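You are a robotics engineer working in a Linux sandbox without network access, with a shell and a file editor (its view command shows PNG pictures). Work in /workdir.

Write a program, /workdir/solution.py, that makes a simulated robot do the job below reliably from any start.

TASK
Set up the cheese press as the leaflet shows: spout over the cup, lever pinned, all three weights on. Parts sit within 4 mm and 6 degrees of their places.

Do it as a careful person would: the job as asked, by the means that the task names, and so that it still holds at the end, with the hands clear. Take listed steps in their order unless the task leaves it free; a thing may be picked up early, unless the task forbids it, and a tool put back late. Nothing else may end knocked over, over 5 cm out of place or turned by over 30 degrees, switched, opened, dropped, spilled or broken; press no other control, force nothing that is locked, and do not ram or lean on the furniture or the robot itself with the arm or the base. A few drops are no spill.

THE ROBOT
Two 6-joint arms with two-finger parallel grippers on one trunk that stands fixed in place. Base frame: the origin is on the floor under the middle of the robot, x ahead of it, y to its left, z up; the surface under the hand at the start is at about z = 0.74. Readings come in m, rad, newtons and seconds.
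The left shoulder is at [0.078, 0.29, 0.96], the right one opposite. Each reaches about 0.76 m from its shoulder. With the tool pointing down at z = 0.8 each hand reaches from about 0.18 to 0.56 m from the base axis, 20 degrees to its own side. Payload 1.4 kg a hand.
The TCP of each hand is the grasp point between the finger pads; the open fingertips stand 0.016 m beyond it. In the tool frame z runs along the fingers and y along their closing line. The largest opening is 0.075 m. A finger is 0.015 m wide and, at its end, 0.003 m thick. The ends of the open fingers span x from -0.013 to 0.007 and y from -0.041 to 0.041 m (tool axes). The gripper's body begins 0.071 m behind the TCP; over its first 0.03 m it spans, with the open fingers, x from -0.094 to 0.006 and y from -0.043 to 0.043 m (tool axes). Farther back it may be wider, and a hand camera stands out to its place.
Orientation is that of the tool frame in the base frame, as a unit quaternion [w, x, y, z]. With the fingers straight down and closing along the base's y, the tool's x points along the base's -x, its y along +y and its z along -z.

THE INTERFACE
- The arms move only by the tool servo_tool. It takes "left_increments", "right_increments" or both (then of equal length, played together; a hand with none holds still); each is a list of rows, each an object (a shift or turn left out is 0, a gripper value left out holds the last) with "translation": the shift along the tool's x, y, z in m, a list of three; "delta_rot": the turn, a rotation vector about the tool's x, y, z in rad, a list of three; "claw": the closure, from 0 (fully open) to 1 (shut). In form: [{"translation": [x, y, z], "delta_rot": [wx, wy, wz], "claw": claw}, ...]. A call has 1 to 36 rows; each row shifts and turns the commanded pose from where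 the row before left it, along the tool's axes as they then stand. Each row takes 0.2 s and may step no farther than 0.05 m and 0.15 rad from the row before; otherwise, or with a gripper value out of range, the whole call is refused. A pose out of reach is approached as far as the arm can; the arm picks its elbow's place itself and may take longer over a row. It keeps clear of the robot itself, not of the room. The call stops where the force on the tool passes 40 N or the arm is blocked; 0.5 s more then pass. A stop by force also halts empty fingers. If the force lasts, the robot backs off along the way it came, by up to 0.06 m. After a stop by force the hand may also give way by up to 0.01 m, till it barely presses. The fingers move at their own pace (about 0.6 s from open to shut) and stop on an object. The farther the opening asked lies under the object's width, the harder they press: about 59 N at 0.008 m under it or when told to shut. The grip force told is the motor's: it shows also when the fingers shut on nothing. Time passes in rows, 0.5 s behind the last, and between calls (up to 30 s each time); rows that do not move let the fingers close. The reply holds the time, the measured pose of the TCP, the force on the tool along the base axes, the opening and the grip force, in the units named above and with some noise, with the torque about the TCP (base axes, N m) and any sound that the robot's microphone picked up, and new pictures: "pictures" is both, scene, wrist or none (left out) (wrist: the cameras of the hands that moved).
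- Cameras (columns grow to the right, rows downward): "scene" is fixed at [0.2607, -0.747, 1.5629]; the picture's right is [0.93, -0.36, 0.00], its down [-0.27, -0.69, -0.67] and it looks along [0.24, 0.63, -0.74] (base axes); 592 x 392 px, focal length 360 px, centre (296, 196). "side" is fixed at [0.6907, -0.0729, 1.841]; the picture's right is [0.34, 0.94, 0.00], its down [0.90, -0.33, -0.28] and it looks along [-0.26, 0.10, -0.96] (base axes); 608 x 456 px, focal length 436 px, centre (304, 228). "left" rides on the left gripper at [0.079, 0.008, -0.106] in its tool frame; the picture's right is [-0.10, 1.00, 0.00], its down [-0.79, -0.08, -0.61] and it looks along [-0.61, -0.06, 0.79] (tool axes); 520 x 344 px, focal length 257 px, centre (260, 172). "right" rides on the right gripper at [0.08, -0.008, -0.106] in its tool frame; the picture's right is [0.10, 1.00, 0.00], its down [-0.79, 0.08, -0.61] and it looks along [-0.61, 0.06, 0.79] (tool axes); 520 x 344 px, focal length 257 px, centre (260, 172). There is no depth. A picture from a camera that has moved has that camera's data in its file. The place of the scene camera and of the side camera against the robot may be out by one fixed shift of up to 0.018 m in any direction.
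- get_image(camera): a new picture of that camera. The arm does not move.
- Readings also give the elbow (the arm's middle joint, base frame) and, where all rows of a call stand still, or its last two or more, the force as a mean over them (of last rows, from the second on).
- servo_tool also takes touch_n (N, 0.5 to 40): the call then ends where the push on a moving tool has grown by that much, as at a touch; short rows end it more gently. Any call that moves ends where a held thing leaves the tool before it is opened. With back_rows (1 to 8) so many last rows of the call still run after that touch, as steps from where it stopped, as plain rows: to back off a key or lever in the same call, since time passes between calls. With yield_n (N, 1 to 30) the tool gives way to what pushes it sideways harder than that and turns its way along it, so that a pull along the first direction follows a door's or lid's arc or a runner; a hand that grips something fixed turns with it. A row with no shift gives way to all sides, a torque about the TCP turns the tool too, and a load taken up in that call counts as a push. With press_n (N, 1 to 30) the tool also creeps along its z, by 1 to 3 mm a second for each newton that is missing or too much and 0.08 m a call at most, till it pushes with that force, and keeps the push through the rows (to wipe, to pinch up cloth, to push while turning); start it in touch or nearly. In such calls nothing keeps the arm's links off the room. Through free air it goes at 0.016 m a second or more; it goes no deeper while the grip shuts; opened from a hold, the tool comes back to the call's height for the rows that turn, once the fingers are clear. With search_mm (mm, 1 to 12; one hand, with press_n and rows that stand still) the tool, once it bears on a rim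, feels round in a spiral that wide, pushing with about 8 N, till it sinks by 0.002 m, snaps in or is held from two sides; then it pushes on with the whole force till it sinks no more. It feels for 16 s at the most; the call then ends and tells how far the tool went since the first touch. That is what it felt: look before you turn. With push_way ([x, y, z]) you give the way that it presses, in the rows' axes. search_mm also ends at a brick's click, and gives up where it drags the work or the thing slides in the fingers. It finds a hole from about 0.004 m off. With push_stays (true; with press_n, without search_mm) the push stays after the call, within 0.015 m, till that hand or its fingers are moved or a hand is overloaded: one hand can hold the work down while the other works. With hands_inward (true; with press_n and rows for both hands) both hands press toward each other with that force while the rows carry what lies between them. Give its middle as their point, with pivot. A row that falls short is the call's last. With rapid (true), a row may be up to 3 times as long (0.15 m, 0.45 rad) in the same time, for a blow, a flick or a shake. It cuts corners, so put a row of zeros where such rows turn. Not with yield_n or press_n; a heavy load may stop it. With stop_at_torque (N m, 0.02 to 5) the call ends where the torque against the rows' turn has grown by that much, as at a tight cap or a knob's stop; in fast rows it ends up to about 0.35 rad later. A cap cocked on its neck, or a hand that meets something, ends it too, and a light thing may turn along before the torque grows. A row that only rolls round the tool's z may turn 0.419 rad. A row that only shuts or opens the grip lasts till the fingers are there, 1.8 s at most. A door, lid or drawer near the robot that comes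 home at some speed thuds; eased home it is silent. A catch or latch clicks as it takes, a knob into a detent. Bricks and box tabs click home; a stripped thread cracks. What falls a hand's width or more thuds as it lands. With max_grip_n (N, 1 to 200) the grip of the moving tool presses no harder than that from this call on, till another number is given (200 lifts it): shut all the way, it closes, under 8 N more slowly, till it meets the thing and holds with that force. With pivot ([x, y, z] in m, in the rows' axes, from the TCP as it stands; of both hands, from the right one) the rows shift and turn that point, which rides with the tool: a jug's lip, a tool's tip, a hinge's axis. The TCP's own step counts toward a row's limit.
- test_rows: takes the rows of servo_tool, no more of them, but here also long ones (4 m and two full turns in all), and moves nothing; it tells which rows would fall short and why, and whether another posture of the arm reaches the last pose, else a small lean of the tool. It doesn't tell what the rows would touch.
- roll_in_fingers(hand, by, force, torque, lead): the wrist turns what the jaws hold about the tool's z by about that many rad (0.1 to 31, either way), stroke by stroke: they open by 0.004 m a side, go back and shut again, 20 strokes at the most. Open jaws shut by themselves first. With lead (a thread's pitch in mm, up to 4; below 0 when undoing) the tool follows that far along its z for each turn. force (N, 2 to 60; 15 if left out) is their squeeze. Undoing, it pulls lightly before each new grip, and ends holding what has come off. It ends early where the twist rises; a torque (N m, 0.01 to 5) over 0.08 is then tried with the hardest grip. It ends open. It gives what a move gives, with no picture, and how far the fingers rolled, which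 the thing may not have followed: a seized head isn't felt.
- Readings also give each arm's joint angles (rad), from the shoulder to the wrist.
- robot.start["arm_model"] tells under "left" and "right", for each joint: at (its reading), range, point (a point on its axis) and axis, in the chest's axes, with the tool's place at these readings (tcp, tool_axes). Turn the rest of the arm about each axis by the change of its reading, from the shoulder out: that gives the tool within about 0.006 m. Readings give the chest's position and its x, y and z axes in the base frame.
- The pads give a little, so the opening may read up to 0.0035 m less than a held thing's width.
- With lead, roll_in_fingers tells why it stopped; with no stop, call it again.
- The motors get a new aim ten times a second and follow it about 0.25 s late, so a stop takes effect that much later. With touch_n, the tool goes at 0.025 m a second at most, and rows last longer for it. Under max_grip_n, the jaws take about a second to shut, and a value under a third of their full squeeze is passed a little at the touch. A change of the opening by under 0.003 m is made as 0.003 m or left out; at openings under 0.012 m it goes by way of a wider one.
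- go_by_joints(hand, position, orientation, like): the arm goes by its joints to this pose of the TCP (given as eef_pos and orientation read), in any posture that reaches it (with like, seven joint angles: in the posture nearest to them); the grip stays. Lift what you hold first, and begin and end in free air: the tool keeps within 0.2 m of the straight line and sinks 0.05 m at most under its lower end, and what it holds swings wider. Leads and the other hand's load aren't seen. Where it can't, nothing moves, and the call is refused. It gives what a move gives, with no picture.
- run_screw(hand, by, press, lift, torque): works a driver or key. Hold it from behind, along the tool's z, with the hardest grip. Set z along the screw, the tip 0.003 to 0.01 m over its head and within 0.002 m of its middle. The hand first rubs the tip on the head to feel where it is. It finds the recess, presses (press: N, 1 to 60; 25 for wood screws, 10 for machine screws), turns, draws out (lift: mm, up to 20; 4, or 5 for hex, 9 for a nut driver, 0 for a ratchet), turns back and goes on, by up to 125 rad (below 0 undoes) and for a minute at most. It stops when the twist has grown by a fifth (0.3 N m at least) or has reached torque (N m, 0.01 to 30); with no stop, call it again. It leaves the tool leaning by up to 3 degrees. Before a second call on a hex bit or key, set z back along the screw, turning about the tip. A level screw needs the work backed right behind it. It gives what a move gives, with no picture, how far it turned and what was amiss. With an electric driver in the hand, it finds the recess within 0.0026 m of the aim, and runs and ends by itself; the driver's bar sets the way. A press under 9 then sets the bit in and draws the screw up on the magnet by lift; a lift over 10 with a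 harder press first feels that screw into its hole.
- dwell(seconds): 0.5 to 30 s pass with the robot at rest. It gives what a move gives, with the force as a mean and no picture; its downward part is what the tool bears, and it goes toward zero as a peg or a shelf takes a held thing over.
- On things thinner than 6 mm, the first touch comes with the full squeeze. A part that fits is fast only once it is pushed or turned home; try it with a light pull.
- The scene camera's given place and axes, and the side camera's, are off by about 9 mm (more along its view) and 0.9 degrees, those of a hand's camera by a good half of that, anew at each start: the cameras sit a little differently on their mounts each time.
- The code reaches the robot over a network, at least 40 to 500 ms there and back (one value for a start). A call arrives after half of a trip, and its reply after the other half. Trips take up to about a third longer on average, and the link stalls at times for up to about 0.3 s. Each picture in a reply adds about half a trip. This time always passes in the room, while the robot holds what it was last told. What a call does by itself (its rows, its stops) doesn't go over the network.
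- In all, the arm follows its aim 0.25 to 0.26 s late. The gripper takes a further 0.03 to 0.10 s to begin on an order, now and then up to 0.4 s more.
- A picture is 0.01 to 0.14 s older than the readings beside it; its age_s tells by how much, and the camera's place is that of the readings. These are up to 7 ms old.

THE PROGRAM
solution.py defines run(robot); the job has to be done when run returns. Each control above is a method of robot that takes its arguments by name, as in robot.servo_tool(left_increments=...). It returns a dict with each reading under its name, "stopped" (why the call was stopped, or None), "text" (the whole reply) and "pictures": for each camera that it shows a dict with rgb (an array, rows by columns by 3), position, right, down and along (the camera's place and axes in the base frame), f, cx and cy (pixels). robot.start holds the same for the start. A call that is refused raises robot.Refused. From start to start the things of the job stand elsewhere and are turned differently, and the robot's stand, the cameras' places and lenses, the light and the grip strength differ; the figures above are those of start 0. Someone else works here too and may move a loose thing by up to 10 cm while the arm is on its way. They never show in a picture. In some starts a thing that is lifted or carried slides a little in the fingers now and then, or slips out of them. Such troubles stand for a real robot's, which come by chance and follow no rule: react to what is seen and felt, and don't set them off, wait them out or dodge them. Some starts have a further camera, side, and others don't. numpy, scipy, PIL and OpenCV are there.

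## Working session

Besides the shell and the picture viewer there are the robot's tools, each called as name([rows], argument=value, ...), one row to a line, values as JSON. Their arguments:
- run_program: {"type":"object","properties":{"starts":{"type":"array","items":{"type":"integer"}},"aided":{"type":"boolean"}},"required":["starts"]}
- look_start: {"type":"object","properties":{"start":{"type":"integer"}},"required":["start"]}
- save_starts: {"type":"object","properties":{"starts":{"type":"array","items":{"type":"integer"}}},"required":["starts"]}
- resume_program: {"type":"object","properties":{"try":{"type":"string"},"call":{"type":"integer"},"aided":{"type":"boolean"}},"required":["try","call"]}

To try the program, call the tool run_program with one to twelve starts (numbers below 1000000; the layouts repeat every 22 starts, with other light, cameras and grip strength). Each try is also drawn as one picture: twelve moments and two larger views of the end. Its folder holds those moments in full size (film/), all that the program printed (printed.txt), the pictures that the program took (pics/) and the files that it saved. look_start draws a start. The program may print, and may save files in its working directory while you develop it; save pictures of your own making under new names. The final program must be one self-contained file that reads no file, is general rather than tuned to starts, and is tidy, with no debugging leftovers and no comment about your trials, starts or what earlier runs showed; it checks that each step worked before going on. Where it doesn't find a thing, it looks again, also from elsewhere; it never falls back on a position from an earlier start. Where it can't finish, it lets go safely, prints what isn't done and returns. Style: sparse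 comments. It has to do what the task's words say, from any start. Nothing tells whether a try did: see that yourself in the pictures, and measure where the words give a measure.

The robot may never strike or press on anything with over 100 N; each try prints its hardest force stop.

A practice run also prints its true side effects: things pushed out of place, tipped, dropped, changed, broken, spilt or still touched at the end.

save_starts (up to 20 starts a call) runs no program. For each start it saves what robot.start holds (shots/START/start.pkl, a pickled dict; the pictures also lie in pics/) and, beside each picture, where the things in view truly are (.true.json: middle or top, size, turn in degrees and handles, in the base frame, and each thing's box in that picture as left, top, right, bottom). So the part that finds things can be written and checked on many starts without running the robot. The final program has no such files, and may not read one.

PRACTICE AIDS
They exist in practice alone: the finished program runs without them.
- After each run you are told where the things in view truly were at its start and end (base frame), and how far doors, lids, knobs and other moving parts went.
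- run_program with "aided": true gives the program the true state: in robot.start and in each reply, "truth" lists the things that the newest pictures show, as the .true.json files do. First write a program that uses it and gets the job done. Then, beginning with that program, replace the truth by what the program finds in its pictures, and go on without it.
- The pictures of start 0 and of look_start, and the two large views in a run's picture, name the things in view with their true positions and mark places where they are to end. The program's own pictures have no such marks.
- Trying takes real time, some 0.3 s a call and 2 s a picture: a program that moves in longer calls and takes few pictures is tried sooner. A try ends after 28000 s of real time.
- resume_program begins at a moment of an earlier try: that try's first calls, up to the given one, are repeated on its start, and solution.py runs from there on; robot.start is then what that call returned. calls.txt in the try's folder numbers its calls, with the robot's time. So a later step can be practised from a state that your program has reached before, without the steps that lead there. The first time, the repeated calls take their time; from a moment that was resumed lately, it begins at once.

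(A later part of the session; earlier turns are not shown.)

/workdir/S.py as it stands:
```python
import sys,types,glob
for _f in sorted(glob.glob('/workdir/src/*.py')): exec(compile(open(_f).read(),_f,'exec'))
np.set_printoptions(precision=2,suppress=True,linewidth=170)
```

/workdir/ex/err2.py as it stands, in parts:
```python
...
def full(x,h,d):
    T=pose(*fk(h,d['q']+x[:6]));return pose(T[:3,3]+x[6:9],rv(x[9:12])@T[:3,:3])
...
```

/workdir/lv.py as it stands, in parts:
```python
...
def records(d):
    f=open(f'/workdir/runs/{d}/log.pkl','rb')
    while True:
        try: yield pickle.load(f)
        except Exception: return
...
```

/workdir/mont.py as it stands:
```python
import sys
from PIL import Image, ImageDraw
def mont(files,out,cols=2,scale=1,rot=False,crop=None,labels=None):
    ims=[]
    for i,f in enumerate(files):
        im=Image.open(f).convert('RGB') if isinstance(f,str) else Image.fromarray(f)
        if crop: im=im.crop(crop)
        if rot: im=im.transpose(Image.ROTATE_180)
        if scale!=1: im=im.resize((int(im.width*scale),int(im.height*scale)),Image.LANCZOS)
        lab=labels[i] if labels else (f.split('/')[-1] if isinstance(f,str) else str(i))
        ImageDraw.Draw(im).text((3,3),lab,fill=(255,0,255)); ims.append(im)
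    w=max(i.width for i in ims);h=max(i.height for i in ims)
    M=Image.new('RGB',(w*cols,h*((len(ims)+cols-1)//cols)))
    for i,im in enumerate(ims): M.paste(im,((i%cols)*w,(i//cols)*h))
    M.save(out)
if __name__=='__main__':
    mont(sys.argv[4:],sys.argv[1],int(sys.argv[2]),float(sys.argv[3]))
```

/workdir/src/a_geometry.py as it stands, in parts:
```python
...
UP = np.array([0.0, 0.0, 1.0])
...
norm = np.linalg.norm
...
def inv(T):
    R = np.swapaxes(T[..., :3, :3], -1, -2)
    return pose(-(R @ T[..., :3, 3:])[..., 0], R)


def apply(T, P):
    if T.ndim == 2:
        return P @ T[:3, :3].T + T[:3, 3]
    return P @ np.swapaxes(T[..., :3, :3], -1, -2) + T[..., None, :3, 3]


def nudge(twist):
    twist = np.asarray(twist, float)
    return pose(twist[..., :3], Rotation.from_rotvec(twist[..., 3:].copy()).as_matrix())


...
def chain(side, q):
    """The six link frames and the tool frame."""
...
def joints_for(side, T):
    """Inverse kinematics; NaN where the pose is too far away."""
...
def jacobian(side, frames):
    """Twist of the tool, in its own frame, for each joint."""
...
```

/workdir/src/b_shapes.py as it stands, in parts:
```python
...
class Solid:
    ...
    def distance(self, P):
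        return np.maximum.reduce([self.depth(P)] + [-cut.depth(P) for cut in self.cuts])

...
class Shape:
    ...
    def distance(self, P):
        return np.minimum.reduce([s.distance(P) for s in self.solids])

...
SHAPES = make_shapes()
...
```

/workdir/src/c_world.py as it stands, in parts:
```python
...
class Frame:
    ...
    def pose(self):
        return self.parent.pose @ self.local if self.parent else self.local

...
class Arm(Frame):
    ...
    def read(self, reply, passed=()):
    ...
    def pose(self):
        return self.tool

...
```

```bash
cd /workdir; awk '$1>=194 && $1<=250' runs/009_start0/log.txt | sed -e 's/ lea:[0-9]*//; s/ rac:[0-9]*//; s/ \(cup\|pan\|mol\|fol\|wei\|lev\|bar\|spi\|pin\|plu\):[0-9]*([^)]*)//g' | cut -c1-150
```

```text
 194  311.4     look l bas:90(3.2 -9.4 -0.2) 
 194  311.4   misfit follower 1.8 mm 0.7 deg 
 194  311.4 DONE follower
 194  311.4 STEP post
 194  311.4   plan post: fit cost 0.2 right (0.666 -0.448 0.838) pitch 60 
 195  316.7     travel left (0.291 0.435 1.028) pitch 10 
 195  316.7   TAKE post right
 196  321.2     travel right (0.667 -0.449 0.892) pitch 60 
 197  321.2     look r pos:75(5.8 -12.4 0.1) 
 198  322.8       glide r off [-0.3  0.1  1.2  0.4 -2.8  1.4] lag [-1.1 -0.2 -2.9] F [0.1 0.1 0.8] 
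 199  322.8     look r pos:83(5.6 -13.6 -0.1) 
 200  324.2       glide r off [-1.4  0.1 -3.2 -1.5 13.5 -3.3] lag [ 0.3 -0.1  0.5] F [-3.8  0.3  1.6] 
 201  325.1       glide r off [ 0.9  1.3 -1.   1.7 -3.   1.1] lag [-1.2 -1.8  0.7] F [ 1.8 -0.5 -0.4] 
 202  326.1       glide r off [ 0.8  1.2 -1.6  1.6 -1.9  1.5] lag [-1.4 -1.3  1.9] F [1.  0.5 0.4] 
 203  327.1       glide r off [-0.1  1.  -2.1 -1.8  2.   3.4] lag [-1.  -1.9  3.5] F [ 1.2 -0.7  0.2] 
 204  328.2     grip right 0.0 -> 45.5 mm 59 N 
 205  330.0       glide r off [ -8.2   1.2 -17.7   5.8  45.4  -0.3] lag [ 7.3 -2.6 19.8] F [ 0.7  1.  -2.8] 
 206  330.0     look r bas?0(3.6 -10.2 -0.2) pos:84(5.1 -13.8 0.2) 
 206  330.0   plan post: fit cost 0.1 right (0.656 -0.442 0.863) pitch 58 
 206  330.0   FIT post right
 208  340.7     travel right (0.486 -0.029 0.903) pitch 58 
 209  340.7     look r bas:92(3.5 -10.1 -0.2) pos:52(4.4 -10.3 4.9) 
 210  347.2     travel left (0.342 0.026 0.886) pitch 25 
 211  348.4       glide r off [-0.8  1.3 -0.9 -1.9  6.8 -2.7] lag [1.1 1.1 3.7] F [ 1.7 -0.5  0.4] 
 212  349.3       glide r off [-1.   1.1 -1.2 -3.   5.6 -0. ] lag [1.3 1.4 4.6] F [-0.7 -0.1 -1.2] 
 213  349.3     look r bas:86(3.5 -10.1 -0.2) pos:55(3.8 -10.5 3.8) 
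 214  349.3     look l bas:76(3.5 -10.1 -0.2) pos:53(3.7 -10.9 3.7) 
 215  350.6       glide r off [-0.5  0.3  0.7  2.8  0.6  2. ] lag [1.7 1.1 3.6] F [ 0.3 -0.6 -0.4] 
 216  351.6       glide r off [-0.6  0.2 -1.1  1.3  2.3  2.8] lag [1.9 1.4 4.8] F [-1.  -0.7 -0.8] 
 217  352.5       glide r off [-0.3  0.2 -1.   1.4  1.1  3.3] lag [1.9 1.4 5.4] F [-2.3 -0.1 -1.2] 
 218  353.5       glide r off [-0.5  0.2 -0.8  1.   2.   3.2] lag [2.4 1.1 5.9] F [-1.3 -0.2 -1.3] 
 219  354.5       glide r off [ 0.3 -0.3 -1.9 -2.9 -0.8 -1.8] lag [2.2 1.1 7.5] F [-1.   0.4 -1.2] 
 220  355.6       glide r off [ 0.1 -0.3  2.8 -2.3 -0.2 -2.7] lag [2.4 1.  4.3] F [ 0.6 -0.3  0.6] 
 221  356.8       glide r off [-0.2 -0.5  3.7 -4.1 -0.4 -0.6] lag [2.3 1.7 3.4] F [ 0.3 -0.5 -0.6] 
 222  358.0       glide r off [ 0.1 -0.3  3.  -4.7  0.8 -0.1] lag [1.9 1.7 3.9] F [ 0.4 -0.4 -0.7] 
 223  359.1       glide r off [ 0.3 -0.2  2.4 -5.4  2.   0.2] lag [1.9 1.3 4.5] F [-0.2  0.1 -0.9] 
 224  360.5       glide r off [ 0.7  0.2  7.3 -3.9  0.   0.2] lag [ 1.4  1.1 -0.4] F [ 2.4 -1.3  2.6] 
 225  361.5       glide r off [ 0.7  0.2 10.1 -3.9  0.2  0.2] lag [ 1.3  1.2 -3.1] F [ 0.4 -0.5  3.5] 
 226  361.5     look r bas:80(3.5 -10.2 -0.2) pos:58(3.7 -7.9 4.3) 
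 227  361.5     look l bas:75(3.7 -10.3 -0.2) pos:54(3.6 -9.1 4.1) 
 228  363.4       glide r off [-2.3 -0.4 -7.6 -1.8 11.2  2.1] lag [ 4.2  1.7 14.4] F [-0.8 -0.8 -1.2] 
 228  363.4   TROUBLE post: it jams
 228  363.4   plan post: fit cost 0.1 right (0.484 -0.024 0.898) pitch 57 
 229  368.7     travel left (0.291 0.435 1.029) pitch 10 
 229  368.7   FIT post right
 230  369.7     travel right (0.485 -0.024 0.904) pitch 57 
 231  369.7     look r bas:89(3.7 -10.3 -0.2) pos:55(3.8 -9.5 4.6) 
 232  376.5     travel left (0.364 0.049 0.937) pitch 8 
 233  377.7       glide r off [  1.   -0.2   6.3   2.5 -11.5  -1.4] lag [1.7 1.5 3. ] F [-0.6 -0.8 -0.1] 
 234  378.6       glide r off [-0.4 -0.7 -1.5 -4.6  3.7  0.8] lag [2.6 1.9 6.2] F [-0.3  0.4 -0.7] 
 235  378.6     look r bas:87(3.7 -10.2 -0.2) pos:56(3.8 -9.8 4.1) 
 236  378.6     look l bas:82(3.6 -10.2 -0.2) pos:66(3.3 -9.8 3.9) 
 237  379.9       glide r off [ 0.  -0.8  0.6  2.3  5.2 -1.6] lag [2.6 2.2 5.1] F [ 1.  -0.5 -0.5] 
 238  380.9       glide r off [ 0.5 -1.1 -0.4 -1.5  1.6 -1.1] lag [2.3 2.7 5.7] F [ 0.1 -0.2 -1. ] 
 239  381.9       glide r off [ 0.2 -0.5 -0.4 -1.2  1.6 -0.2] lag [2.4 2.7 5.9] F [ 0.1 -0.8 -1.6] 
 240  382.8       glide r off [ 0.1 -0.4 -0.4 -1.2  1.8 -0. ] lag [2.3 3.1 6.2] F [-0.4  0.1 -0.3] 
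 241  383.8       glide r off [-0.2  0.3 -0.6 -1.2  2.2  1.4] lag [2.5 2.7 6.6] F [ 0.1 -0.4 -1.3] 
 242  384.9       glide r off [ 0.5  1.2  2.4  4.6 -2.4 -2.2] lag [2.  1.5 4.1] F [ 1.9 -2.   2.2] 
 243  386.1       glide r off [ 0.4  1.2  6.3  5.3 -2.5 -2.9] lag [1.5 2.3 0.3] F [-2.1 -2.   2.7] 
 244  387.3       glide r off [ 0.   1.2 10.2  7.8 -4.7 -3.3] lag [ 2.3  1.6 -3.5] F [-0.5 -3.1  3.7] 
 245  388.5       glide r off [-1.1  0.8 -4.7  3.2  5.8 -3.4] lag [ 3.5  2.1 11.2] F [-0.2 -0.1 -2.5] 
 246  389.4       glide r off [-1.   0.7 -2.8  0.2  6.5  0.8] lag [ 4.2  1.5 12.5] F [-3.3  0.2 -2.1] 
 247  389.4     look r bas:90(3.5 -10.1 -0.2) pos:54(4.2 -9.6 3.9) 
 248  389.4     look l bas:81(3.6 -10.1 -0.2) pos:66(4.0 -9.7 3.8) 
 249  390.7       glide r off [-0.8 -0.6  0.7 -2.1  7.6 -0.8] lag [ 3.8  3.6 10.8] F [-4.6 -1.  -1.3] 
 250  391.6       glide r off [ 2.   0.1  2.  -1.2 -8.1  0.2] lag [2.6 1.7 9.3] F [-5.1 -1.1 -0.8] 
```

```bash
cd /workdir; awk '$1>=256 && $1<=310' runs/009_start5/log.txt | sed -e 's/ lea:[0-9]*//; s/ rac:[0-9]*//; s/ \(cup\|pan\|mol\|fol\|wei\|lev\|bar\|spi\|pin\|plu\):[0-9]*([^)]*)//g' | cut -c1-150
```

```text
 256  470.5     look r bas:85(0.5 1.5 -0.0) 
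 256  470.5   misfit follower 2.7 mm 0.2 deg 
 256  470.5 DONE follower
 256  470.5 STEP post
 256  470.5   plan post: fit cost 0.5 right (0.521 -0.531 0.838) pitch 60 
 256  470.5   TAKE post right
 257  478.0     travel right (0.523 -0.531 0.896) pitch 60 
 258  478.0     look r pos:78(3.5 2.2 0.0) 
 259  480.4       glide r off [ 0.4 -1.   0.8  1.9 -4.1 -1.9] lag [-2.3  0.8 -2.2] F [-1.   1.   1.7] 
 260  480.4     look r pos:87(3.6 2.2 0.0) 
 261  482.5       glide r off [-0.6 -1.4  0.5  2.8  0.1 -5. ] lag [-1.9  1.3 -2.4] F [-0.7 -0.8  0.4] 
 262  483.8       glide r off [-0.2 -0.4  0.2  1.8  1.5 -4.8] lag [-1.9  1.2 -2.5] F [1.  0.1 0.5] 
 263  485.8     grip right 0.0 -> 33.5 mm 60 N 
 264  487.9       glide r off [ -8.1   4.8 -16.9  18.6  42.8   3.3] lag [ 5.7 -3.4 14.4] F [ 0.1 -0.4 -1.7] 
 265  487.9     look r bas?0(0.5 1.4 -0.0) pos:90(3.0 1.6 0.1) 
 265  487.9   plan post: fit cost 0.4 right (0.513 -0.526 0.867) pitch 57 
 265  487.9   FIT post right
 267  498.0     travel right (0.486 -0.112 0.903) pitch 59 
 268  498.0     look r bas?0(0.4 1.5 -0.0) pos:85(1.6 2.3 -0.6) spi:78 
 269  504.4     travel left (0.360 -0.007 0.865) pitch 26 
 270  505.8       glide r off [-0.7 -1.4 -3.  -9.9 12.3  6.7] lag [1.3 2.4 7. ] F [ 0.4  0.2 -0.4] 
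 271  507.1       glide r off [-1.5  0.3 -2.6 -4.9  7.3 -1.7] lag [2.5 2.  8.7] F [ 1.  -0.3 -0.8] 
 272  507.1     look r bas:99(0.4 1.5 -0.0) pos:88(2.2 2.1 0.1) 
 273  507.1     look l bas:77(0.4 1.5 -0.0) cup:53 pos:75(2.1 1.8 -0.2) 
 274  509.7       glide r off [-0.5  0.6  0.9 -0.9 -3.6 -3.6] lag [2.2 1.9 7. ] F [-0.5 -0.1 -0.4] 
 275  511.0       glide r off [-1.6  1.6 -0.5  2.9  2.1  4.3] lag [3.2 1.5 7.8] F [-0.1  0.5 -2.5] 
 276  512.3       glide r off [-0.8  0.2 -0.4  2.2  2.1  2.7] lag [3.7 1.4 8. ] F [-0.7  0.4 -1.2] 
 277  513.6       glide r off [-0.6 -0.2 -0.2  2.2  0.1 -0.6] lag [4.2 1.6 8. ] F [-0.5  0.1 -1.8] 
 278  514.9       glide r off [-0.4 -0.1 -1.1  0.9  1.4 -1.2] lag [4.5 1.3 9.1] F [-0.8 -1.2 -0.9] 
 279  516.4       glide r off [ 0.8  0.7  0.2  0.9  0.7 -0.9] lag [3.4 1.  8.5] F [-0.9 -0.8 -0.7] 
 280  517.9       glide r off [ 2.3  1.3  3.5  4.2 -6.5 -1.9] lag [2.  0.4 5.2] F [ 0.9  0.2 -0.1] 
 281  519.5       glide r off [  2.5   0.6   6.9   2.2 -10.1  -5. ] lag [2.1 0.4 1.8] F [-1.5 -0.2  1.9] 
 282  521.0       glide r off [-0.4 -1.2 -5.  -8.3  6.4 -4.7] lag [ 4.6  2.5 13.8] F [-0.1 -0.4 -2.3] 
 283  522.3       glide r off [ 1.  -0.2 -0.5 -5.4  1.2 -3.3] lag [ 3.3  2.7 12.8] F [ 1.3  1.8 -1.6] 
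 284  522.3     look r bas?0(0.4 1.5 -0.0) pos:88(2.2 2.2 -0.3) spi:88 
 285  522.3     look l bas:75(0.7 1.5 0.0) cup:51 pos:75(2.8 2.1 -0.3) 
 286  525.0       glide r off [ 1.1  1.   3.4  4.4 -8.   1. ] lag [2.6 1.6 9.2] F [ 0.8  1.6 -1.3] 
 287  526.3       glide r off [ 0.3  0.8  1.8  1.9 -2.1  2.3] lag [2.6 1.2 8.4] F [-0.7 -0.2 -0.8] 
 288  527.6       glide r off [ 0.5  0.1  1.6  1.5 -2.2  2.6] lag [2.2 1.3 7.3] F [ 0.5  1.  -1.4] 
 289  528.9       glide r off [-0.3 -0.2  0.7  0.5  1.9  2.1] lag [2.7 1.2 7.1] F [-1.  -0.9 -1.1] 
 290  530.2       glide r off [ 0.1  0.  -0.1  0.8  1.2  1.9] lag [2.7 0.9 7.3] F [-0.4 -0.2 -0.5] 
 291  531.7       glide r off [ 0.4  0.2  2.6  2.8 -1.3  1.5] lag [2.3 0.6 4.7] F [ 0.6  0.1 -0.8] 
 292  533.2       glide r off [ 0.4  0.2  2.6  3.5 -2.   0.8] lag [2.4 0.5 4.6] F [ 0.2  0.  -0.5] 
 293  534.7       glide r off [ 1.1 -0.2  5.9  3.1 -7.9 -2.2] lag [1.6 1.3 1.3] F [-1.9 -0.4  1.6] 
 294  536.2       glide r off [-2.  -2.2 -5.1 -5.9  7.8 -3.8] lag [ 4.3  3.8 12.5] F [-0.7 -0.5 -3.5] 
 295  537.5       glide r off [-0.6 -1.3 -2.2 -4.2  3.1 -2.6] lag [ 4.8  3.2 13.2] F [ 0.   0.2 -1.8] 
 296  537.5     look r bas:98(0.7 1.5 0.0) pos:85(2.0 1.7 -0.5) 
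 297  537.5     look l bas:73(1.1 1.5 0.1) cup:54 pos:75(2.6 1.6 -0.2) 
 298  540.3       glide r off [-0.2 -0.2  2.  -3.1 -3.2  0.4] lag [ 4.8  3.1 10.5] F [-0.5 -0.7 -0.5] 
 299  541.6       glide r off [-0.3  0.7  1.8  1.5 -1.7  3.3] lag [4.5 3.3 9.3] F [-0.4 -0.4 -1.8] 
 300  543.0       glide r off [ 0.5  0.9  2.1  4.4 -4.8  0.3] lag [3.7 3.4 7.5] F [ 1.   1.  -1.6] 
 301  544.3       glide r off [ 0.6  0.9  1.7  4.2 -5.3 -0.4] lag [3.8 1.5 6.4] F [ 0.6  0.3 -1.3] 
 302  545.6       glide r off [-0.1  0.5  0.8  1.2  0.3 -0.7] lag [3.9 1.7 6.2] F [-1.1 -0.9 -0.5] 
 303  547.4       glide r off [ 0.8  1.   1.5  0.8  0.  -0.9] lag [2.9 1.  4.9] F [ 0.8 -0.2 -1.4] 
 304  548.9       glide r off [ 1.5  1.1  3.3  1.6 -3.3 -2.7] lag [2.4 0.6 3.1] F [-0.5 -0.4  0.1] 
 305  550.4       glide r off [ 2.1  0.6  6.7  0.5 -9.1 -5.7] lag [ 1.9  1.  -0.3] F [-1.7 -0.6  3.5] 
 306  551.9       glide r off [-0.5 -0.9 -5.1 -9.3  8.1 -6.6] lag [ 4.3  2.6 11.6] F [-0.6 -0.5 -2.6] 
 307  553.2       glide r off [-0.3  1.5 -1.7  1.2  4.2  4.5] lag [ 4.2  1.1 11.7] F [-0.3  0.4 -1.5] 
 308  553.2     look r bas:89(1.1 1.4 0.1) pos:87(2.6 1.6 0.2) 
 309  553.2     look l bas:73(1.5 1.5 0.2) pos:75(3.2 1.6 0.5) 
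 310  555.9       glide r off [ 1.   1.5  2.9  4.3 -0.8  4.2] lag [3.1 0.  8.2] F [ 1.   0.8 -1.8] 
```

```bash
cd /workdir; export OMP_NUM_THREADS=1 OPENBLAS_NUM_THREADS=1; python lv.py 009_start5 272,273,284,285; python - <<'E'
from lv import *
for r in records('009_start5'):
    if r[0]==273 and r[1]=='get_image':
        print([t for t in r[3]['truth'] if 'post' in t['name'] or 'base' in t['name']]); print({k:v for k,v in r[3]['pictures']['left'].items() if k!='rgb'}); break
E
```

```text
[{'name': 'cheese press base', 'centre': [0.46, -0.02, 0.844], 'size': [0.27, 0.233, 0.208], 'yaw': -93.0, 'tilt': 0, 'foot_top_z': [0.74, 0.948]}, {'name': 'guide post', 'centre': [0.484, -0.112, 0.883], 'size': [0.034, 0.046, 0.182], 'yaw': -93.0, 'tilt': 1, 'foot_top_z': [0.792, 0.975]}]
{'position': array([ 0.26, -0.01,  0.96]), 'right': array([-0.42,  0.8 , -0.43]), 'down': array([0.52, 0.6 , 0.6 ]), 'along': array([ 0.74,  0.03, -0.67]), 'f': 257.3, 'cx': 260.0, 'cy': 172.0, 'age_s': 0.043}
```

View /workdir/v/lv.png

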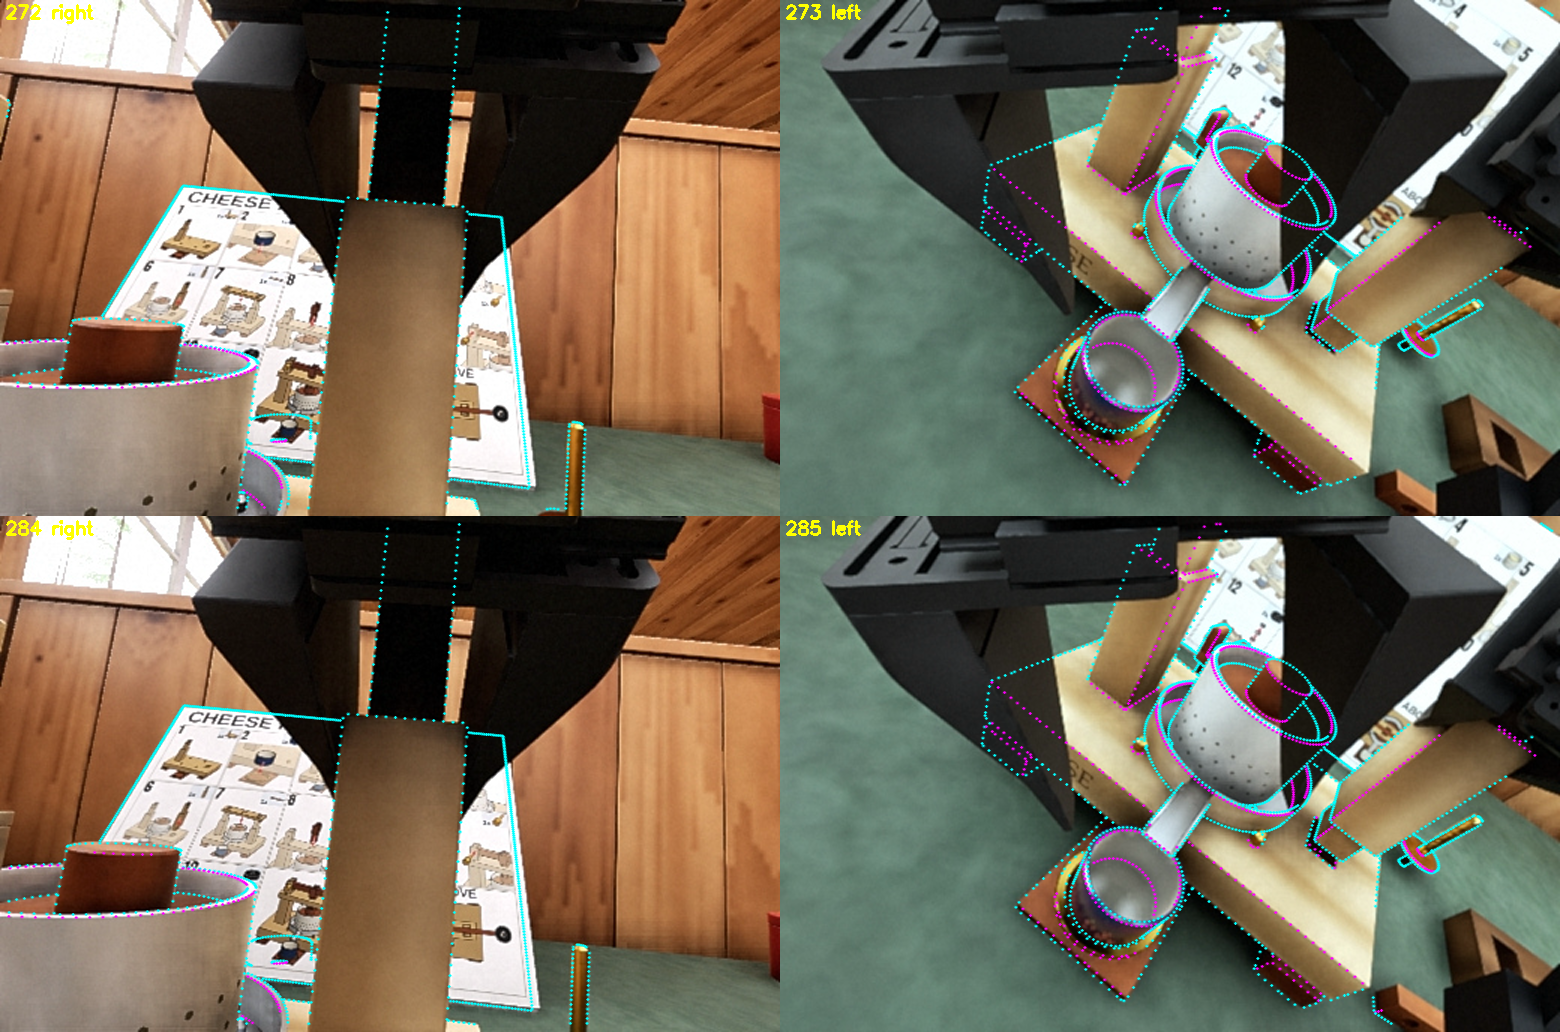

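```bash
cd /workdir; ls -l --time-style=full-iso runs/009_start{0,1,3,5}/{solution.py,log.txt} | awk '{print $7,$9}' | cut -c1-8,19-; cat > lf.sh <<'E'
#!/bin/bash
# lf.sh RUN_startS from to keep-regex : log lines, only the named things
awk -v a=$2 -v b=$3 '$1>=a && $1<=b' /workdir/runs/$1/log.txt | python3 -c "
import sys,re
keep=sys.argv[1].split(',')
for l in sys.stdin:
    l=re.sub(r' (\w{3})[:?]\d+(\([^)]*\))?',lambda m:m.group(0) if m.group(1) in keep else '',l)
    l=re.sub(r'^ *(\d+) +(\d+)\.\d',r'\1',l); l=re.sub(r'\[ +','[',re.sub(' +',' ',l)).replace('. ',' ')
    if len(sys.argv)>2 and 'glide' in l: continue
    print(l.rstrip()[:200])
" ${4:-bas} $5
E
chmod +x lf.sh; ./lf.sh 009_start1 111 123 bas,mol; ./lf.sh 009_start0 408 446 bar,plu; ./lf.sh 009_start3 473 500 bar,bas;  ./lf.sh 009_start3 596 618 bar,bas,pos
```

```text
20:52:45 runs/009_start0/log.txt
20:24:23 runs/009_start0/solution.py
20:31:20 runs/009_start1/log.txt
20:24:23 runs/009_start1/solution.py
20:52:24 runs/009_start3/log.txt
20:24:23 runs/009_start3/solution.py
20:49:32 runs/009_start5/log.txt
20:24:22 runs/009_start5/solution.py
111 look r bas:73(-3.0 -1.2 -0.4)
111 misfit pan 2.1 mm 1.4 deg
111 DONE pan
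111 STEP mold
111 plan mold: fit cost 0.8 left (0.510 0.294 0.800) pitch 30
112 travel right (0.291 -0.439 1.031) pitch 10
112 TAKE mold left
113 travel left (0.509 0.294 0.858) pitch 30
114 look l bas:81(-3.0 -1.2 -0.5) mol:84(-4.1 -0.6 0.0)
115 glide l off [0.1 -0.3 0.6 1.7 1.5 -1.7] lag [0 0.6 -2.3] F [-0.6 -0.8 0.4]
116 look l bas:72(-3.0 -1.2 -0.5) mol:89(-4.2 -0.6 0.0)
117 glide l off [0.5 -0.3 0.8 1.8 -0.1 -3.6] lag [-0.5 0.9 -2.9] F [-4.4 -0.2 0.6]
118 grip left 0.0 -> 4.0 mm 52 N
119 glide l off [-11.5 -0.4 -17.1 -6.2 52.7 -1.1] lag [11.2 1.2 14.4] F [1.3 -0.2 -2.8]
120 look l bas:72(-3.0 -1.2 -0.5) mol:88(-4.0 -0.3 0.6)
120 plan mold: fit cost 0.1 left (0.498 0.294 0.828) pitch 27
120 FIT mold left
121 !! servo_tool {'stopped': 'stopped in row 4 (left hand): the held thing left the tool; the commanded pose is now the measured one', 'stopped in row 4 (left hand)': 'the held thing left the tool; t
121 TROUBLE mold: stopped in row 4 (left hand): the held thing left the tool; the commanded pose is now the measured one
121 plan mold: fit cost 0.1 left (0.501 0.293 0.895) pitch 28
121 FIT mold left
122 travel left (0.540 0.090 0.877) pitch 30
123 look l bas:84(-2.9 -1.1 -0.4) mol?30(59.9 -180.6 77.2)
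123 TROUBLE mold: it is not seen in the hand
123 plan mold: fit cost 0.1 left (0.541 0.088 0.877) pitch 30
123 FIT mold left
408 look r bar:85(5.1 -9.6 0.1)
408 misfit bar 0.3 mm 0.8 deg
408 DONE bar
408 STEP plunger
408 plan plunger: fit cost 1.1 right (0.585 -0.429 0.806) pitch 60
409 travel left (0.290 0.434 1.027) pitch 10
409 TAKE plunger right
411 travel right (0.588 -0.429 0.864) pitch 60
412 look r plu:88(4.4 -12.8 0.1)
413 glide r off [2.2 -0.3 0 4.4 -1.5 2.7] lag [-3.4 -0.9 -1.5] F [1.1 0.3 1.4]
414 look r plu:95(4.3 -12.7 0.1)
415 glide r off [0.1 -1.5 0.5 -0.5 -1.9 -6.9] lag [-3.1 -0.3 -2.1] F [-4 -1.5 0.7]
416 glide r off [-0.6 -0.8 -1.2 -2.2 4.4 -1.1] lag [-2.4 0.2 -0.7] F [-4.7 -1.5 1.1]
417 glide r off [-0.3 -0.8 -1.5 -1.9 4.2 -2 ] lag [-2.3 0.8 0.4] F [-2 -1.1 -0.1]
418 glide r off [-0 -0.6 -0.7 -1.7 3.3 -1.9] lag [-2.4 1.2 0.7] F [-0.2 0.1 0 ]
419 grip right 0.0 -> 21.1 mm 59 N
420 glide r off [-2.5 0.8 -9.7 0.3 17.4 1 ] lag [0.1 0.3 10 ] F [0.5 0.1 -0.6]
421 look r plu:93(3.7 -14.0 0.7)
421 plan plunger: fit cost 0.0 right (0.583 -0.428 0.841) pitch 60
421 FIT plunger right
422 travel right (0.491 0.067 0.978) pitch 58
423 look r bar:88(5.1 -9.8 0.0) plu:94(5.5 -9.5 1.1)
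424 travel left (0.524 0.259 0.998) pitch 38
425 glide r off [0.4 -0.4 -1.9 -6.2 4.6 0.3] lag [-1.7 1.1 7.1] F [2 2.4 0.5]
426 glide r off [0.5 -0.3 -1.6 -6.5 5 0.2] lag [-2 1.3 8.1] F [-0.4 -1.2 -0.6]
427 look r bar:84(5.1 -9.7 -0.0) plu:85(5.1 -9.9 0.5)
428 look l bar:85(5.0 -9.7 -0.1) plu:72(4.0 -10.0 0.3)
429 glide r off [-0.4 0.7 0.5 12 2.2 3.5] lag [-1.5 0.6 7.2] F [1.5 2.2 0.1]
430 glide r off [-0.8 0.2 1.1 2.5 -2.5 2.1] lag [-0.9 0.5 6.2] F [0.1 -1.1 -1.5]
431 glide r off [-0.7 0 1.2 0.3 -2.6 3 ] lag [-0.7 0.7 5.4] F [-0.3 -1.1 0 ]
432 glide r off [-0.4 0.2 1.4 1.7 -3.4 3.2] lag [-0.6 0.6 4.5] F [-0.1 0.3 0 ]
433 glide r off [-0.2 0.7 3.3 2 1.6 -1.5] lag [-0.6 0.2 1.5] F [-1.3 -2.1 -1.1]
434 glide r off [0.4 0.8 2.8 3.3 -3.4 -1.5] lag [-1.1 -0.5 -0.2] F [0.8 0.8 0 ]
435 glide r off [-0.1 0.3 3.3 1.8 -2.4 -1.3] lag [-0.6 -0 -0.8] F [0.7 0.1 1.6]
436 glide r off [-0.1 0.4 3.4 1.8 -2.2 -1.3] lag [-0.4 -0.2 -0.8] F [-0.6 -0.4 0.1]
437 glide r off [0 0.6 4 2.2 -2.6 -1.5] lag [-0.5 -0.5 -1.5] F [0.5 0.8 -0.4]
438 glide r off [-0.3 0.1 3.3 2.2 -3.7 -2.5] lag [-0.3 0 -0.8] F [-1 -1.6 -0.2]
439 glide r off [-0.2 0 3.4 1.7 -3.3 -2.5] lag [-0.7 0.5 -0.9] F [-0.4 -0.7 0.3]
440 glide r off [0.6 0.6 6.8 2.7 -7 -3.1] lag [-1.3 -0.4 -4.3] F [0.8 0.7 3.5]
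441 glide r off [0.9 0.4 9.1 1.1 -9.2 -2.9] lag [-1.8 0 -6.5] F [0.1 0.7 2.1]
442 look r bar:72(4.2 -9.7 0.1) plu:74(3.6 -10.1 -0.1)
443 look l bar:77(4.3 -9.6 0.1) plu:79(3.9 -10.1 -0.1)
444 glide r off [-0.1 -0.1 -5.9 -8.3 0.5 -3.6] lag [-0.5 0 8.4] F [0.1 -0.4 -0.1]
444 TROUBLE plunger: it jams
444 plan plunger: fit cost 0.0 right (0.491 0.069 0.979) pitch 59
445 travel left (0.293 0.432 1.029) pitch 10
445 FIT plunger right
446 travel right (0.490 0.069 0.985) pitch 59
473 look r bas:59(-4.9 -0.3 0.7) bar:40(-2.4 -4.9 0.0)
473 misfit post 2.7 mm 0.7 deg
473 DONE post
473 STEP bar
473 plan bar: fit cost 4.1 left (0.406 -0.252 0.759) pitch 46
474 travel right (0.289 -0.439 1.029) pitch 11
474 TAKE bar left
475 travel left (0.409 -0.251 0.816) pitch 46
476 look l bar:96(-3.6 -3.1 0.1)
477 glide l off [1.2 -0.6 1.3 -1.1 -4.2 -0.5] lag [-2.5 1.2 -4.8] F [0.6 -0.2 -0.6]
478 look l bar:94(-3.8 -2.7 0.3)
479 glide l off [0.1 -0 0.1 -1.8 3.7 -1.6] lag [-2.4 1 -4.5] F [-0.3 0.6 0 ]
480 grip left 0.0 -> 51.4 mm 60 N
481 glide l off [-5.6 8 -24.9 40.2 26.4 -0.4] lag [2.7 -6.2 21.2] F [0.9 0.9 -1.8]
482 look l bas?0(-4.8 -0.2 0.7) bar:79(-3.9 -2.1 0.1)
482 plan bar: handover cost 5.0 left (0.399 -0.242 0.776) pitch 42
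482 HAND_OVER bar left
483 travel left (0.347 0.124 0.962) pitch 39
484 look l bas?0(-5.0 -0.2 0.7) bar:51(-5.4 -1.6 3.7)
484 TAKE bar right
485 travel right (0.342 0.003 0.962) pitch 83
486 look r bas:84(-5.0 -0.2 0.7) bar:72(-4.4 -0.9 2.4)
487 glide r off [0.1 -0.9 -3.8 -1.9 7.2 -5.3] lag [0.6 0.1 0.7] F [0.6 -0.2 1.8]
488 glide r off [-0.9 0.6 -3.9 -5.1 10.9 -3.5] lag [1.3 -0.7 3.5] F [-0.7 -1.6 -2.3]
489 glide r off [-0.9 0.5 -1.3 -2.5 3.3 1.5] lag [1.4 -0.5 3.6] F [0.2 0.1 -0.2]
490 look r bas:80(-5.0 -0.2 0.8) bar:67(-4.6 -0.9 2.1)
491 glide r off [0.2 -0.9 4.7 3.2 -12.6 2 ] lag [1.4 -0.1 -1.6] F [0.3 -0.6 0.1]
492 glide r off [0.7 0.5 0.9 5.1 -2.8 0.7] lag [0.6 -0.6 -1.1] F [0.3 -0.7 -0.1]
493 grip right 0.0 -> 51.4 mm 60 N
494 grip left 75.0 -> 75.0 mm 0 N
495 grip left 75.0 -> 75.0 mm 0 N
496 glide l off [3.1 -1.8 -0.9 -6.1 -4.9 4 ] lag [-2.3 1.6 4 ] F [0.3 -0.6 -0.5]
497 travel left (0.286 0.425 1.027) pitch 7
497 plan bar: fit cost 0.5 right (0.349 0.057 0.949) pitch 84
497 FIT bar right
498 travel right (0.515 0.097 0.975) pitch 74
499 look r bas:67(-5.1 -0.3 0.8) bar:64(-5.1 1.1 2.5)
500 travel left (0.461 0.342 1.014) pitch 35
596 glide r off [-1.3 1 -4.8 -4.1 9.4 1.8] lag [2 0.7 17.8] F [0.1 0.8 -1.8]
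597 look r bas:65(-5.9 0.4 0.6) pos:63(-4.5 -0.5 1.3) bar:62(-6.1 1.1 2.1)
598 look l bas:84(-5.9 0.5 0.6) bar:83(-6.0 1.0 2.0)
599 glide r off [-1.1 1.3 -1.5 -2.7 0.3 1.8] lag [2.2 0.3 14.5] F [2 0.2 -1.2]
600 glide r off [-0.9 1.3 -1.9 0.4 1.4 1.3] lag [2.1 -0.1 15 ] F [0.3 0.4 -2.4]
601 glide r off [-0.4 0.7 -1.7 0.6 0.9 0.4] lag [2.4 -0.7 14.7] F [0.3 -0.6 -2.2]
602 glide r off [0 -0.1 -1.7 -0.4 -0.1 -0.1] lag [2.2 -0.4 14.7] F [3.1 1.6 -1.7]
603 glide r off [-0.2 0.3 1.4 0.2 -1.2 0.8] lag [3.1 -1.4 11.6] F [-0.9 -0.8 0.1]
604 glide r off [-0 -0.1 3 2.9 -6.3 0.2] lag [1.7 0.4 10 ] F [0.6 0 -1.7]
605 glide r off [-0 -0 5 5.2 -10.9 0.6] lag [2.4 -0.4 7.9] F [-0.8 0.3 -1.3]
606 glide r off [-0.2 -0.6 7.4 7.7 -15.6 1.1] lag [2.6 0.1 5.5] F [-1.8 0.2 -0.3]
607 glide r off [-0.2 -0.6 8.2 7.2 -14 1.2] lag [2.5 0.2 4.7] F [0.6 -0.4 -0.3]
608 glide r off [-0.3 -0.6 8.5 7.6 -14.5 1.4] lag [2.6 0.2 4.5] F [4 2.1 -0.3]
609 glide r off [-0.5 -0.8 8.3 7.2 -14.4 1.6] lag [2.8 0.5 4.6] F [0 0.1 -1.6]
610 glide r off [-0.3 -0.8 5.2 5.3 -10.7 1.4] lag [2.5 0.5 7.8] F [0.4 0.7 -0.6]
611 glide r off [-0.3 -1.1 7.3 6.3 -12.7 1.3] lag [2.4 1 5.7] F [0.8 0.7 0.5]
612 glide r off [-0.4 -1.1 7.1 6.5 -13.3 1.3] lag [2.6 0.8 5.9] F [-0.2 0.8 -0.1]
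613 glide r off [-0.3 -1.1 7.5 6.1 -11.9 1.4] lag [2.6 0.8 5.4] F [4.8 3 -2.3]
614 glide r off [-0.5 -1 7.3 5.6 -11 1.6] lag [2.9 0.5 5.7] F [0.1 0.1 -1.1]
615 look r bas?0(-6.0 0.5 0.6) pos:64(-4.6 -0.4 1.3) bar:51(-5.6 1.3 1.8)
616 look l bas:86(-6.0 0.7 0.6) bar:76(-5.5 1.5 1.6)
617 glide r off [-0.4 0.4 -4.3 0.4 -6 0.3] lag [2 -0.5 17 ] F [5.3 3.7 -1.5]
617 TROUBLE bar: it jams
617 plan bar: fit cost 0.6 right (0.519 0.097 0.981) pitch 76
618 travel left (0.289 0.427 1.027) pitch 8
618 FIT bar right
```

```bash
cd /workdir; export OMP_NUM_THREADS=1 OPENBLAS_NUM_THREADS=1; cat > t_stiff.py <<'E'
from lv import *
import glob
def told(r,n):
    w,x,y,z=r[n+'_orientation']; return pose(r[n+'_eef_pos'],Rotation.from_quat([x,y,z,w]).as_matrix())
def series(d):
    out=[];cmd={};lastq={}
    for r in records(d):
        if r[1]=='start':
            for n in ('left','right'):
                s=1 if n=='right' else -1; lastq[n]=np.delete(r[3][n+'_joint angles'],2); cmd[n]=chain(s,lastq[n])[6]
        if r[1]!='servo_tool': continue
        for n in ('left','right'):
            rows=r[2].get(n+'_increments')
            if not rows: continue
            s=1 if n=='right' else -1
            for row in rows: cmd[n]=cmd[n]@nudge(np.r_[row.get('translation',[0]*3),row.get('delta_rot',[0]*3)])
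            q=np.delete(r[3][n+'_joint angles'],2); fr=chain(s,q)
            if r[3]['stopped']: cmd[n]=fr[6]; continue
            R=fr[6][:3,:3]; w=np.r_[R.T@r[3][n+'_contact_force'],R.T@r[3][n+'_ft_torque']]
            out.append((r[0],s,q,joints_for(s,cmd[n])-q,jacobian(s,fr).T@w,q-lastq[n],r[3][n+'_finger_force'],len(rows))); lastq[n]=q
    return out
if __name__=='__main__':
  for d in sys.argv[1:]:
    o=series(d)
    for s in (1,-1):
        e=np.array([x[3] for x in o if x[1]==s]); t=np.array([x[4] for x in o if x[1]==s])
        print(d,s,len(e),'K',np.array([-np.polyfit(e[:,j],t[:,j],1)[0] for j in range(6)]),'res',np.array([np.std(t[:,j]-np.polyval(np.polyfit(e[:,j],t[:,j],1),e[:,j])) for j in range(6)]),'sd e',e.std(0)*1e3)
E
python t_stiff.py 009_start0 009_start3 009_start5
python - <<'E'
from lv import *
for d in ('009_start0','009_start3','009_start5'):
    done={int(l.split()[0]):l.split()[3] for l in open(f'runs/{d}/log.txt') if ' DONE ' in l}
    o={}
    for r in records(d):
        if r[1]=='look' and r[0] in done: n=done[r[0]]; T=inv(r[3]['things']['base'])@r[3]['things'][n]; o[n]=T[:3,3]*1e3
    print(d,*[f'{k} {v.round(1)}' for k,v in o.items()])
E
```

```text
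009_start0 1 320 K [-4.46 46.68 24.59 -1.07  7.23  1.33] res [0.45 0.5  0.65 0.43 0.15 0.08] sd e [ 2.7   7.47  8.81 10.24  8.04  4.04]
009_start0 -1 164 K [-0.36 37.   10.02  7.87  8.75  2.53] res [0.26 0.42 0.57 0.38 0.1  0.06] sd e [ 3.03  9.4   9.6  10.1   7.6   4.66]
009_start3 1 124 K [13.21 46.27 18.05  6.38  7.06 -0.34] res [0.44 0.36 0.56 0.33 0.26 0.08] sd e [ 2.31  7.62  6.81 14.19  5.45  4.12]
009_start3 -1 348 K [13.9  35.54 32.77  0.82  4.18  2.6 ] res [0.27 0.45 0.56 0.37 0.1  0.05] sd e [2.17 8.69 7.27 9.87 4.84 4.2 ]
009_start5 1 285 K [12.89 35.66 31.23  0.98  5.87  2.41] res [0.3  0.49 0.55 0.37 0.13 0.06] sd e [ 2.51  8.59  7.1  12.12  5.97  3.96]
009_start5 -1 131 K [19.73 40.93 25.99  4.1   4.15  4.49] res [0.23 0.49 0.64 0.4  0.09 0.06] sd e [2.26 8.8  7.36 8.83 3.02 3.46]
009_start0 cup [  -0.7 -115.1    6.4] pan [ 1.2  1.6 48.4] mold [ 0.8  2.1 52.9] follower [ 1.9  2.8 89.5] post [88.7 -0.2 26.2] bar [ -0.3   0.1 139.8]
009_start3 cup [  -0.2 -114.4    6.5] pan [-0.1  1.  48.4] mold [-0.2  0.9 53.8] follower [ 0.   1.9 90.2] post [89.7  1.6 26.8]
009_start5 cup [   1.4 -113.6    7.7] pan [ 0.1  1.3 49.2] mold [-1.3  2.  53.7] follower [ 0.2  2.9 90.8]
```

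```bash
cd /workdir; export OMP_NUM_THREADS=1 OPENBLAS_NUM_THREADS=1; cat > t_stiff2.py <<'E'
from t_stiff import *
from scipy.optimize import least_squares
rows=[]
for d in ('009_start0','009_start3','009_start5','009_start1'):
    o={x[0]:x for x in series(d)}
    txt=open(f'runs/{d}/log.txt').read().splitlines()
    step=None;stepat={}
    for l in txt:
        w=l.split()
        if len(w)>3 and w[2]=='STEP': step=w[3]
        if w[0].isdigit(): stepat[int(w[0])]=step
    for r in records(d):
        if r[1]=='look' and r[0]-1 in o:
            n,s,q,e,t,dq,ff,nr=o[r[0]-1]
            if (r[2]=='right')!=(s==1): continue
            k=stepat.get(n); fr=chain(s,q); J=jacobian(s,fr); lever=np.zeros(6); kind=None
            if ff>5:
                if k not in r[3]['things'] or nr<6: continue
                tool=r[3]['tools'][int(s==1)]; c=apply(inv(tool)@r[3]['things'][k],SHAPES[k].centre)
                if norm(c)>.12: continue
                f=tool[:3,:3].T@UP*9.81; lever=J.T@np.r_[f,np.cross(c,f)]; kind=k
            f=fr[6][:3,:3].T@UP*9.81
            rows.append((kind,lever,e,np.tanh(dq/0.004),J.T@np.r_[f,0,0,0],d,s,nr))
kinds=sorted({r[0] for r in rows if r[0]})
L,E,Sg,G=(np.array([r[i] for r in rows]) for i in (1,2,3,4)); ki=np.array([kinds.index(r[0]) if r[0] else 0 for r in rows])
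def model(p):
    c=np.r_[p[0],1/80,p[1:5]]; return L*p[23:][ki][:,None]*c+Sg*p[5:11]+p[11:17]+G*p[17:23]
r=least_squares(lambda p:np.r_[((model(p)-E)*1e3).ravel(),p[0]*10,p[17:23]*10],np.r_[.0125,.0125,.1,.1,.1,np.zeros(18),np.full(len(kinds),.1)],loss='soft_l1',f_scale=2)
p=r.x;print(len(rows),'K',1/np.r_[p[0],1/80,p[1:5]],'fric',p[5:11]*1e3,'bias',p[11:17]*1e3,'g',p[17:23]*1e3)
print({k:(round(m,3),int(sum(x[0]==k for x in rows))) for k,m in zip(kinds,p[23:])}); res=(model(p)-E)*1e3
held=np.array([bool(x[0]) for x in rows]);print('res free',res[~held].std(0),'held',res[held].std(0))
P=np.random.default_rng(0)
for k,sh in SHAPES.items():
    X=P.uniform(sh.low,sh.high,(40000,3)); print(k,round((sh.distance(X)<0).mean()*np.prod(sh.high-sh.low)*1e6),end='cc ')
E
python t_stiff2.py
```

```text
155 K [13.21 80.   37.72  7.19  8.36 26.74] fric [1.63 5.72 4.36 1.55 3.12 2.42] bias [-0.79  3.1  -8.71  1.22 -0.14  0.22] g [ 0.    1.08 -3.35  1.32  2.1   6.75]
{'bar': (np.float64(0.09), 5), 'cup': (np.float64(0.001), 8), 'follower': (np.float64(0.06), 6), 'mold': (np.float64(0.148), 8), 'pan': (np.float64(0.085), 8), 'plunger': (np.float64(-0.008), 2), 'post': (np.float64(0.083), 6)}
res free [2.53 6.94 8.67 5.5  3.37 3.71] held [2.56 7.87 9.43 7.77 3.86 3.78]
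base 1678cc cup 19cc pan 49cc mold 237cc follower 71cc post 198cc bar 183cc plunger 36cc lever 89cc pin 9cc spindle 8cc weight 30cc rack 283cc leaflet 418cc 
```

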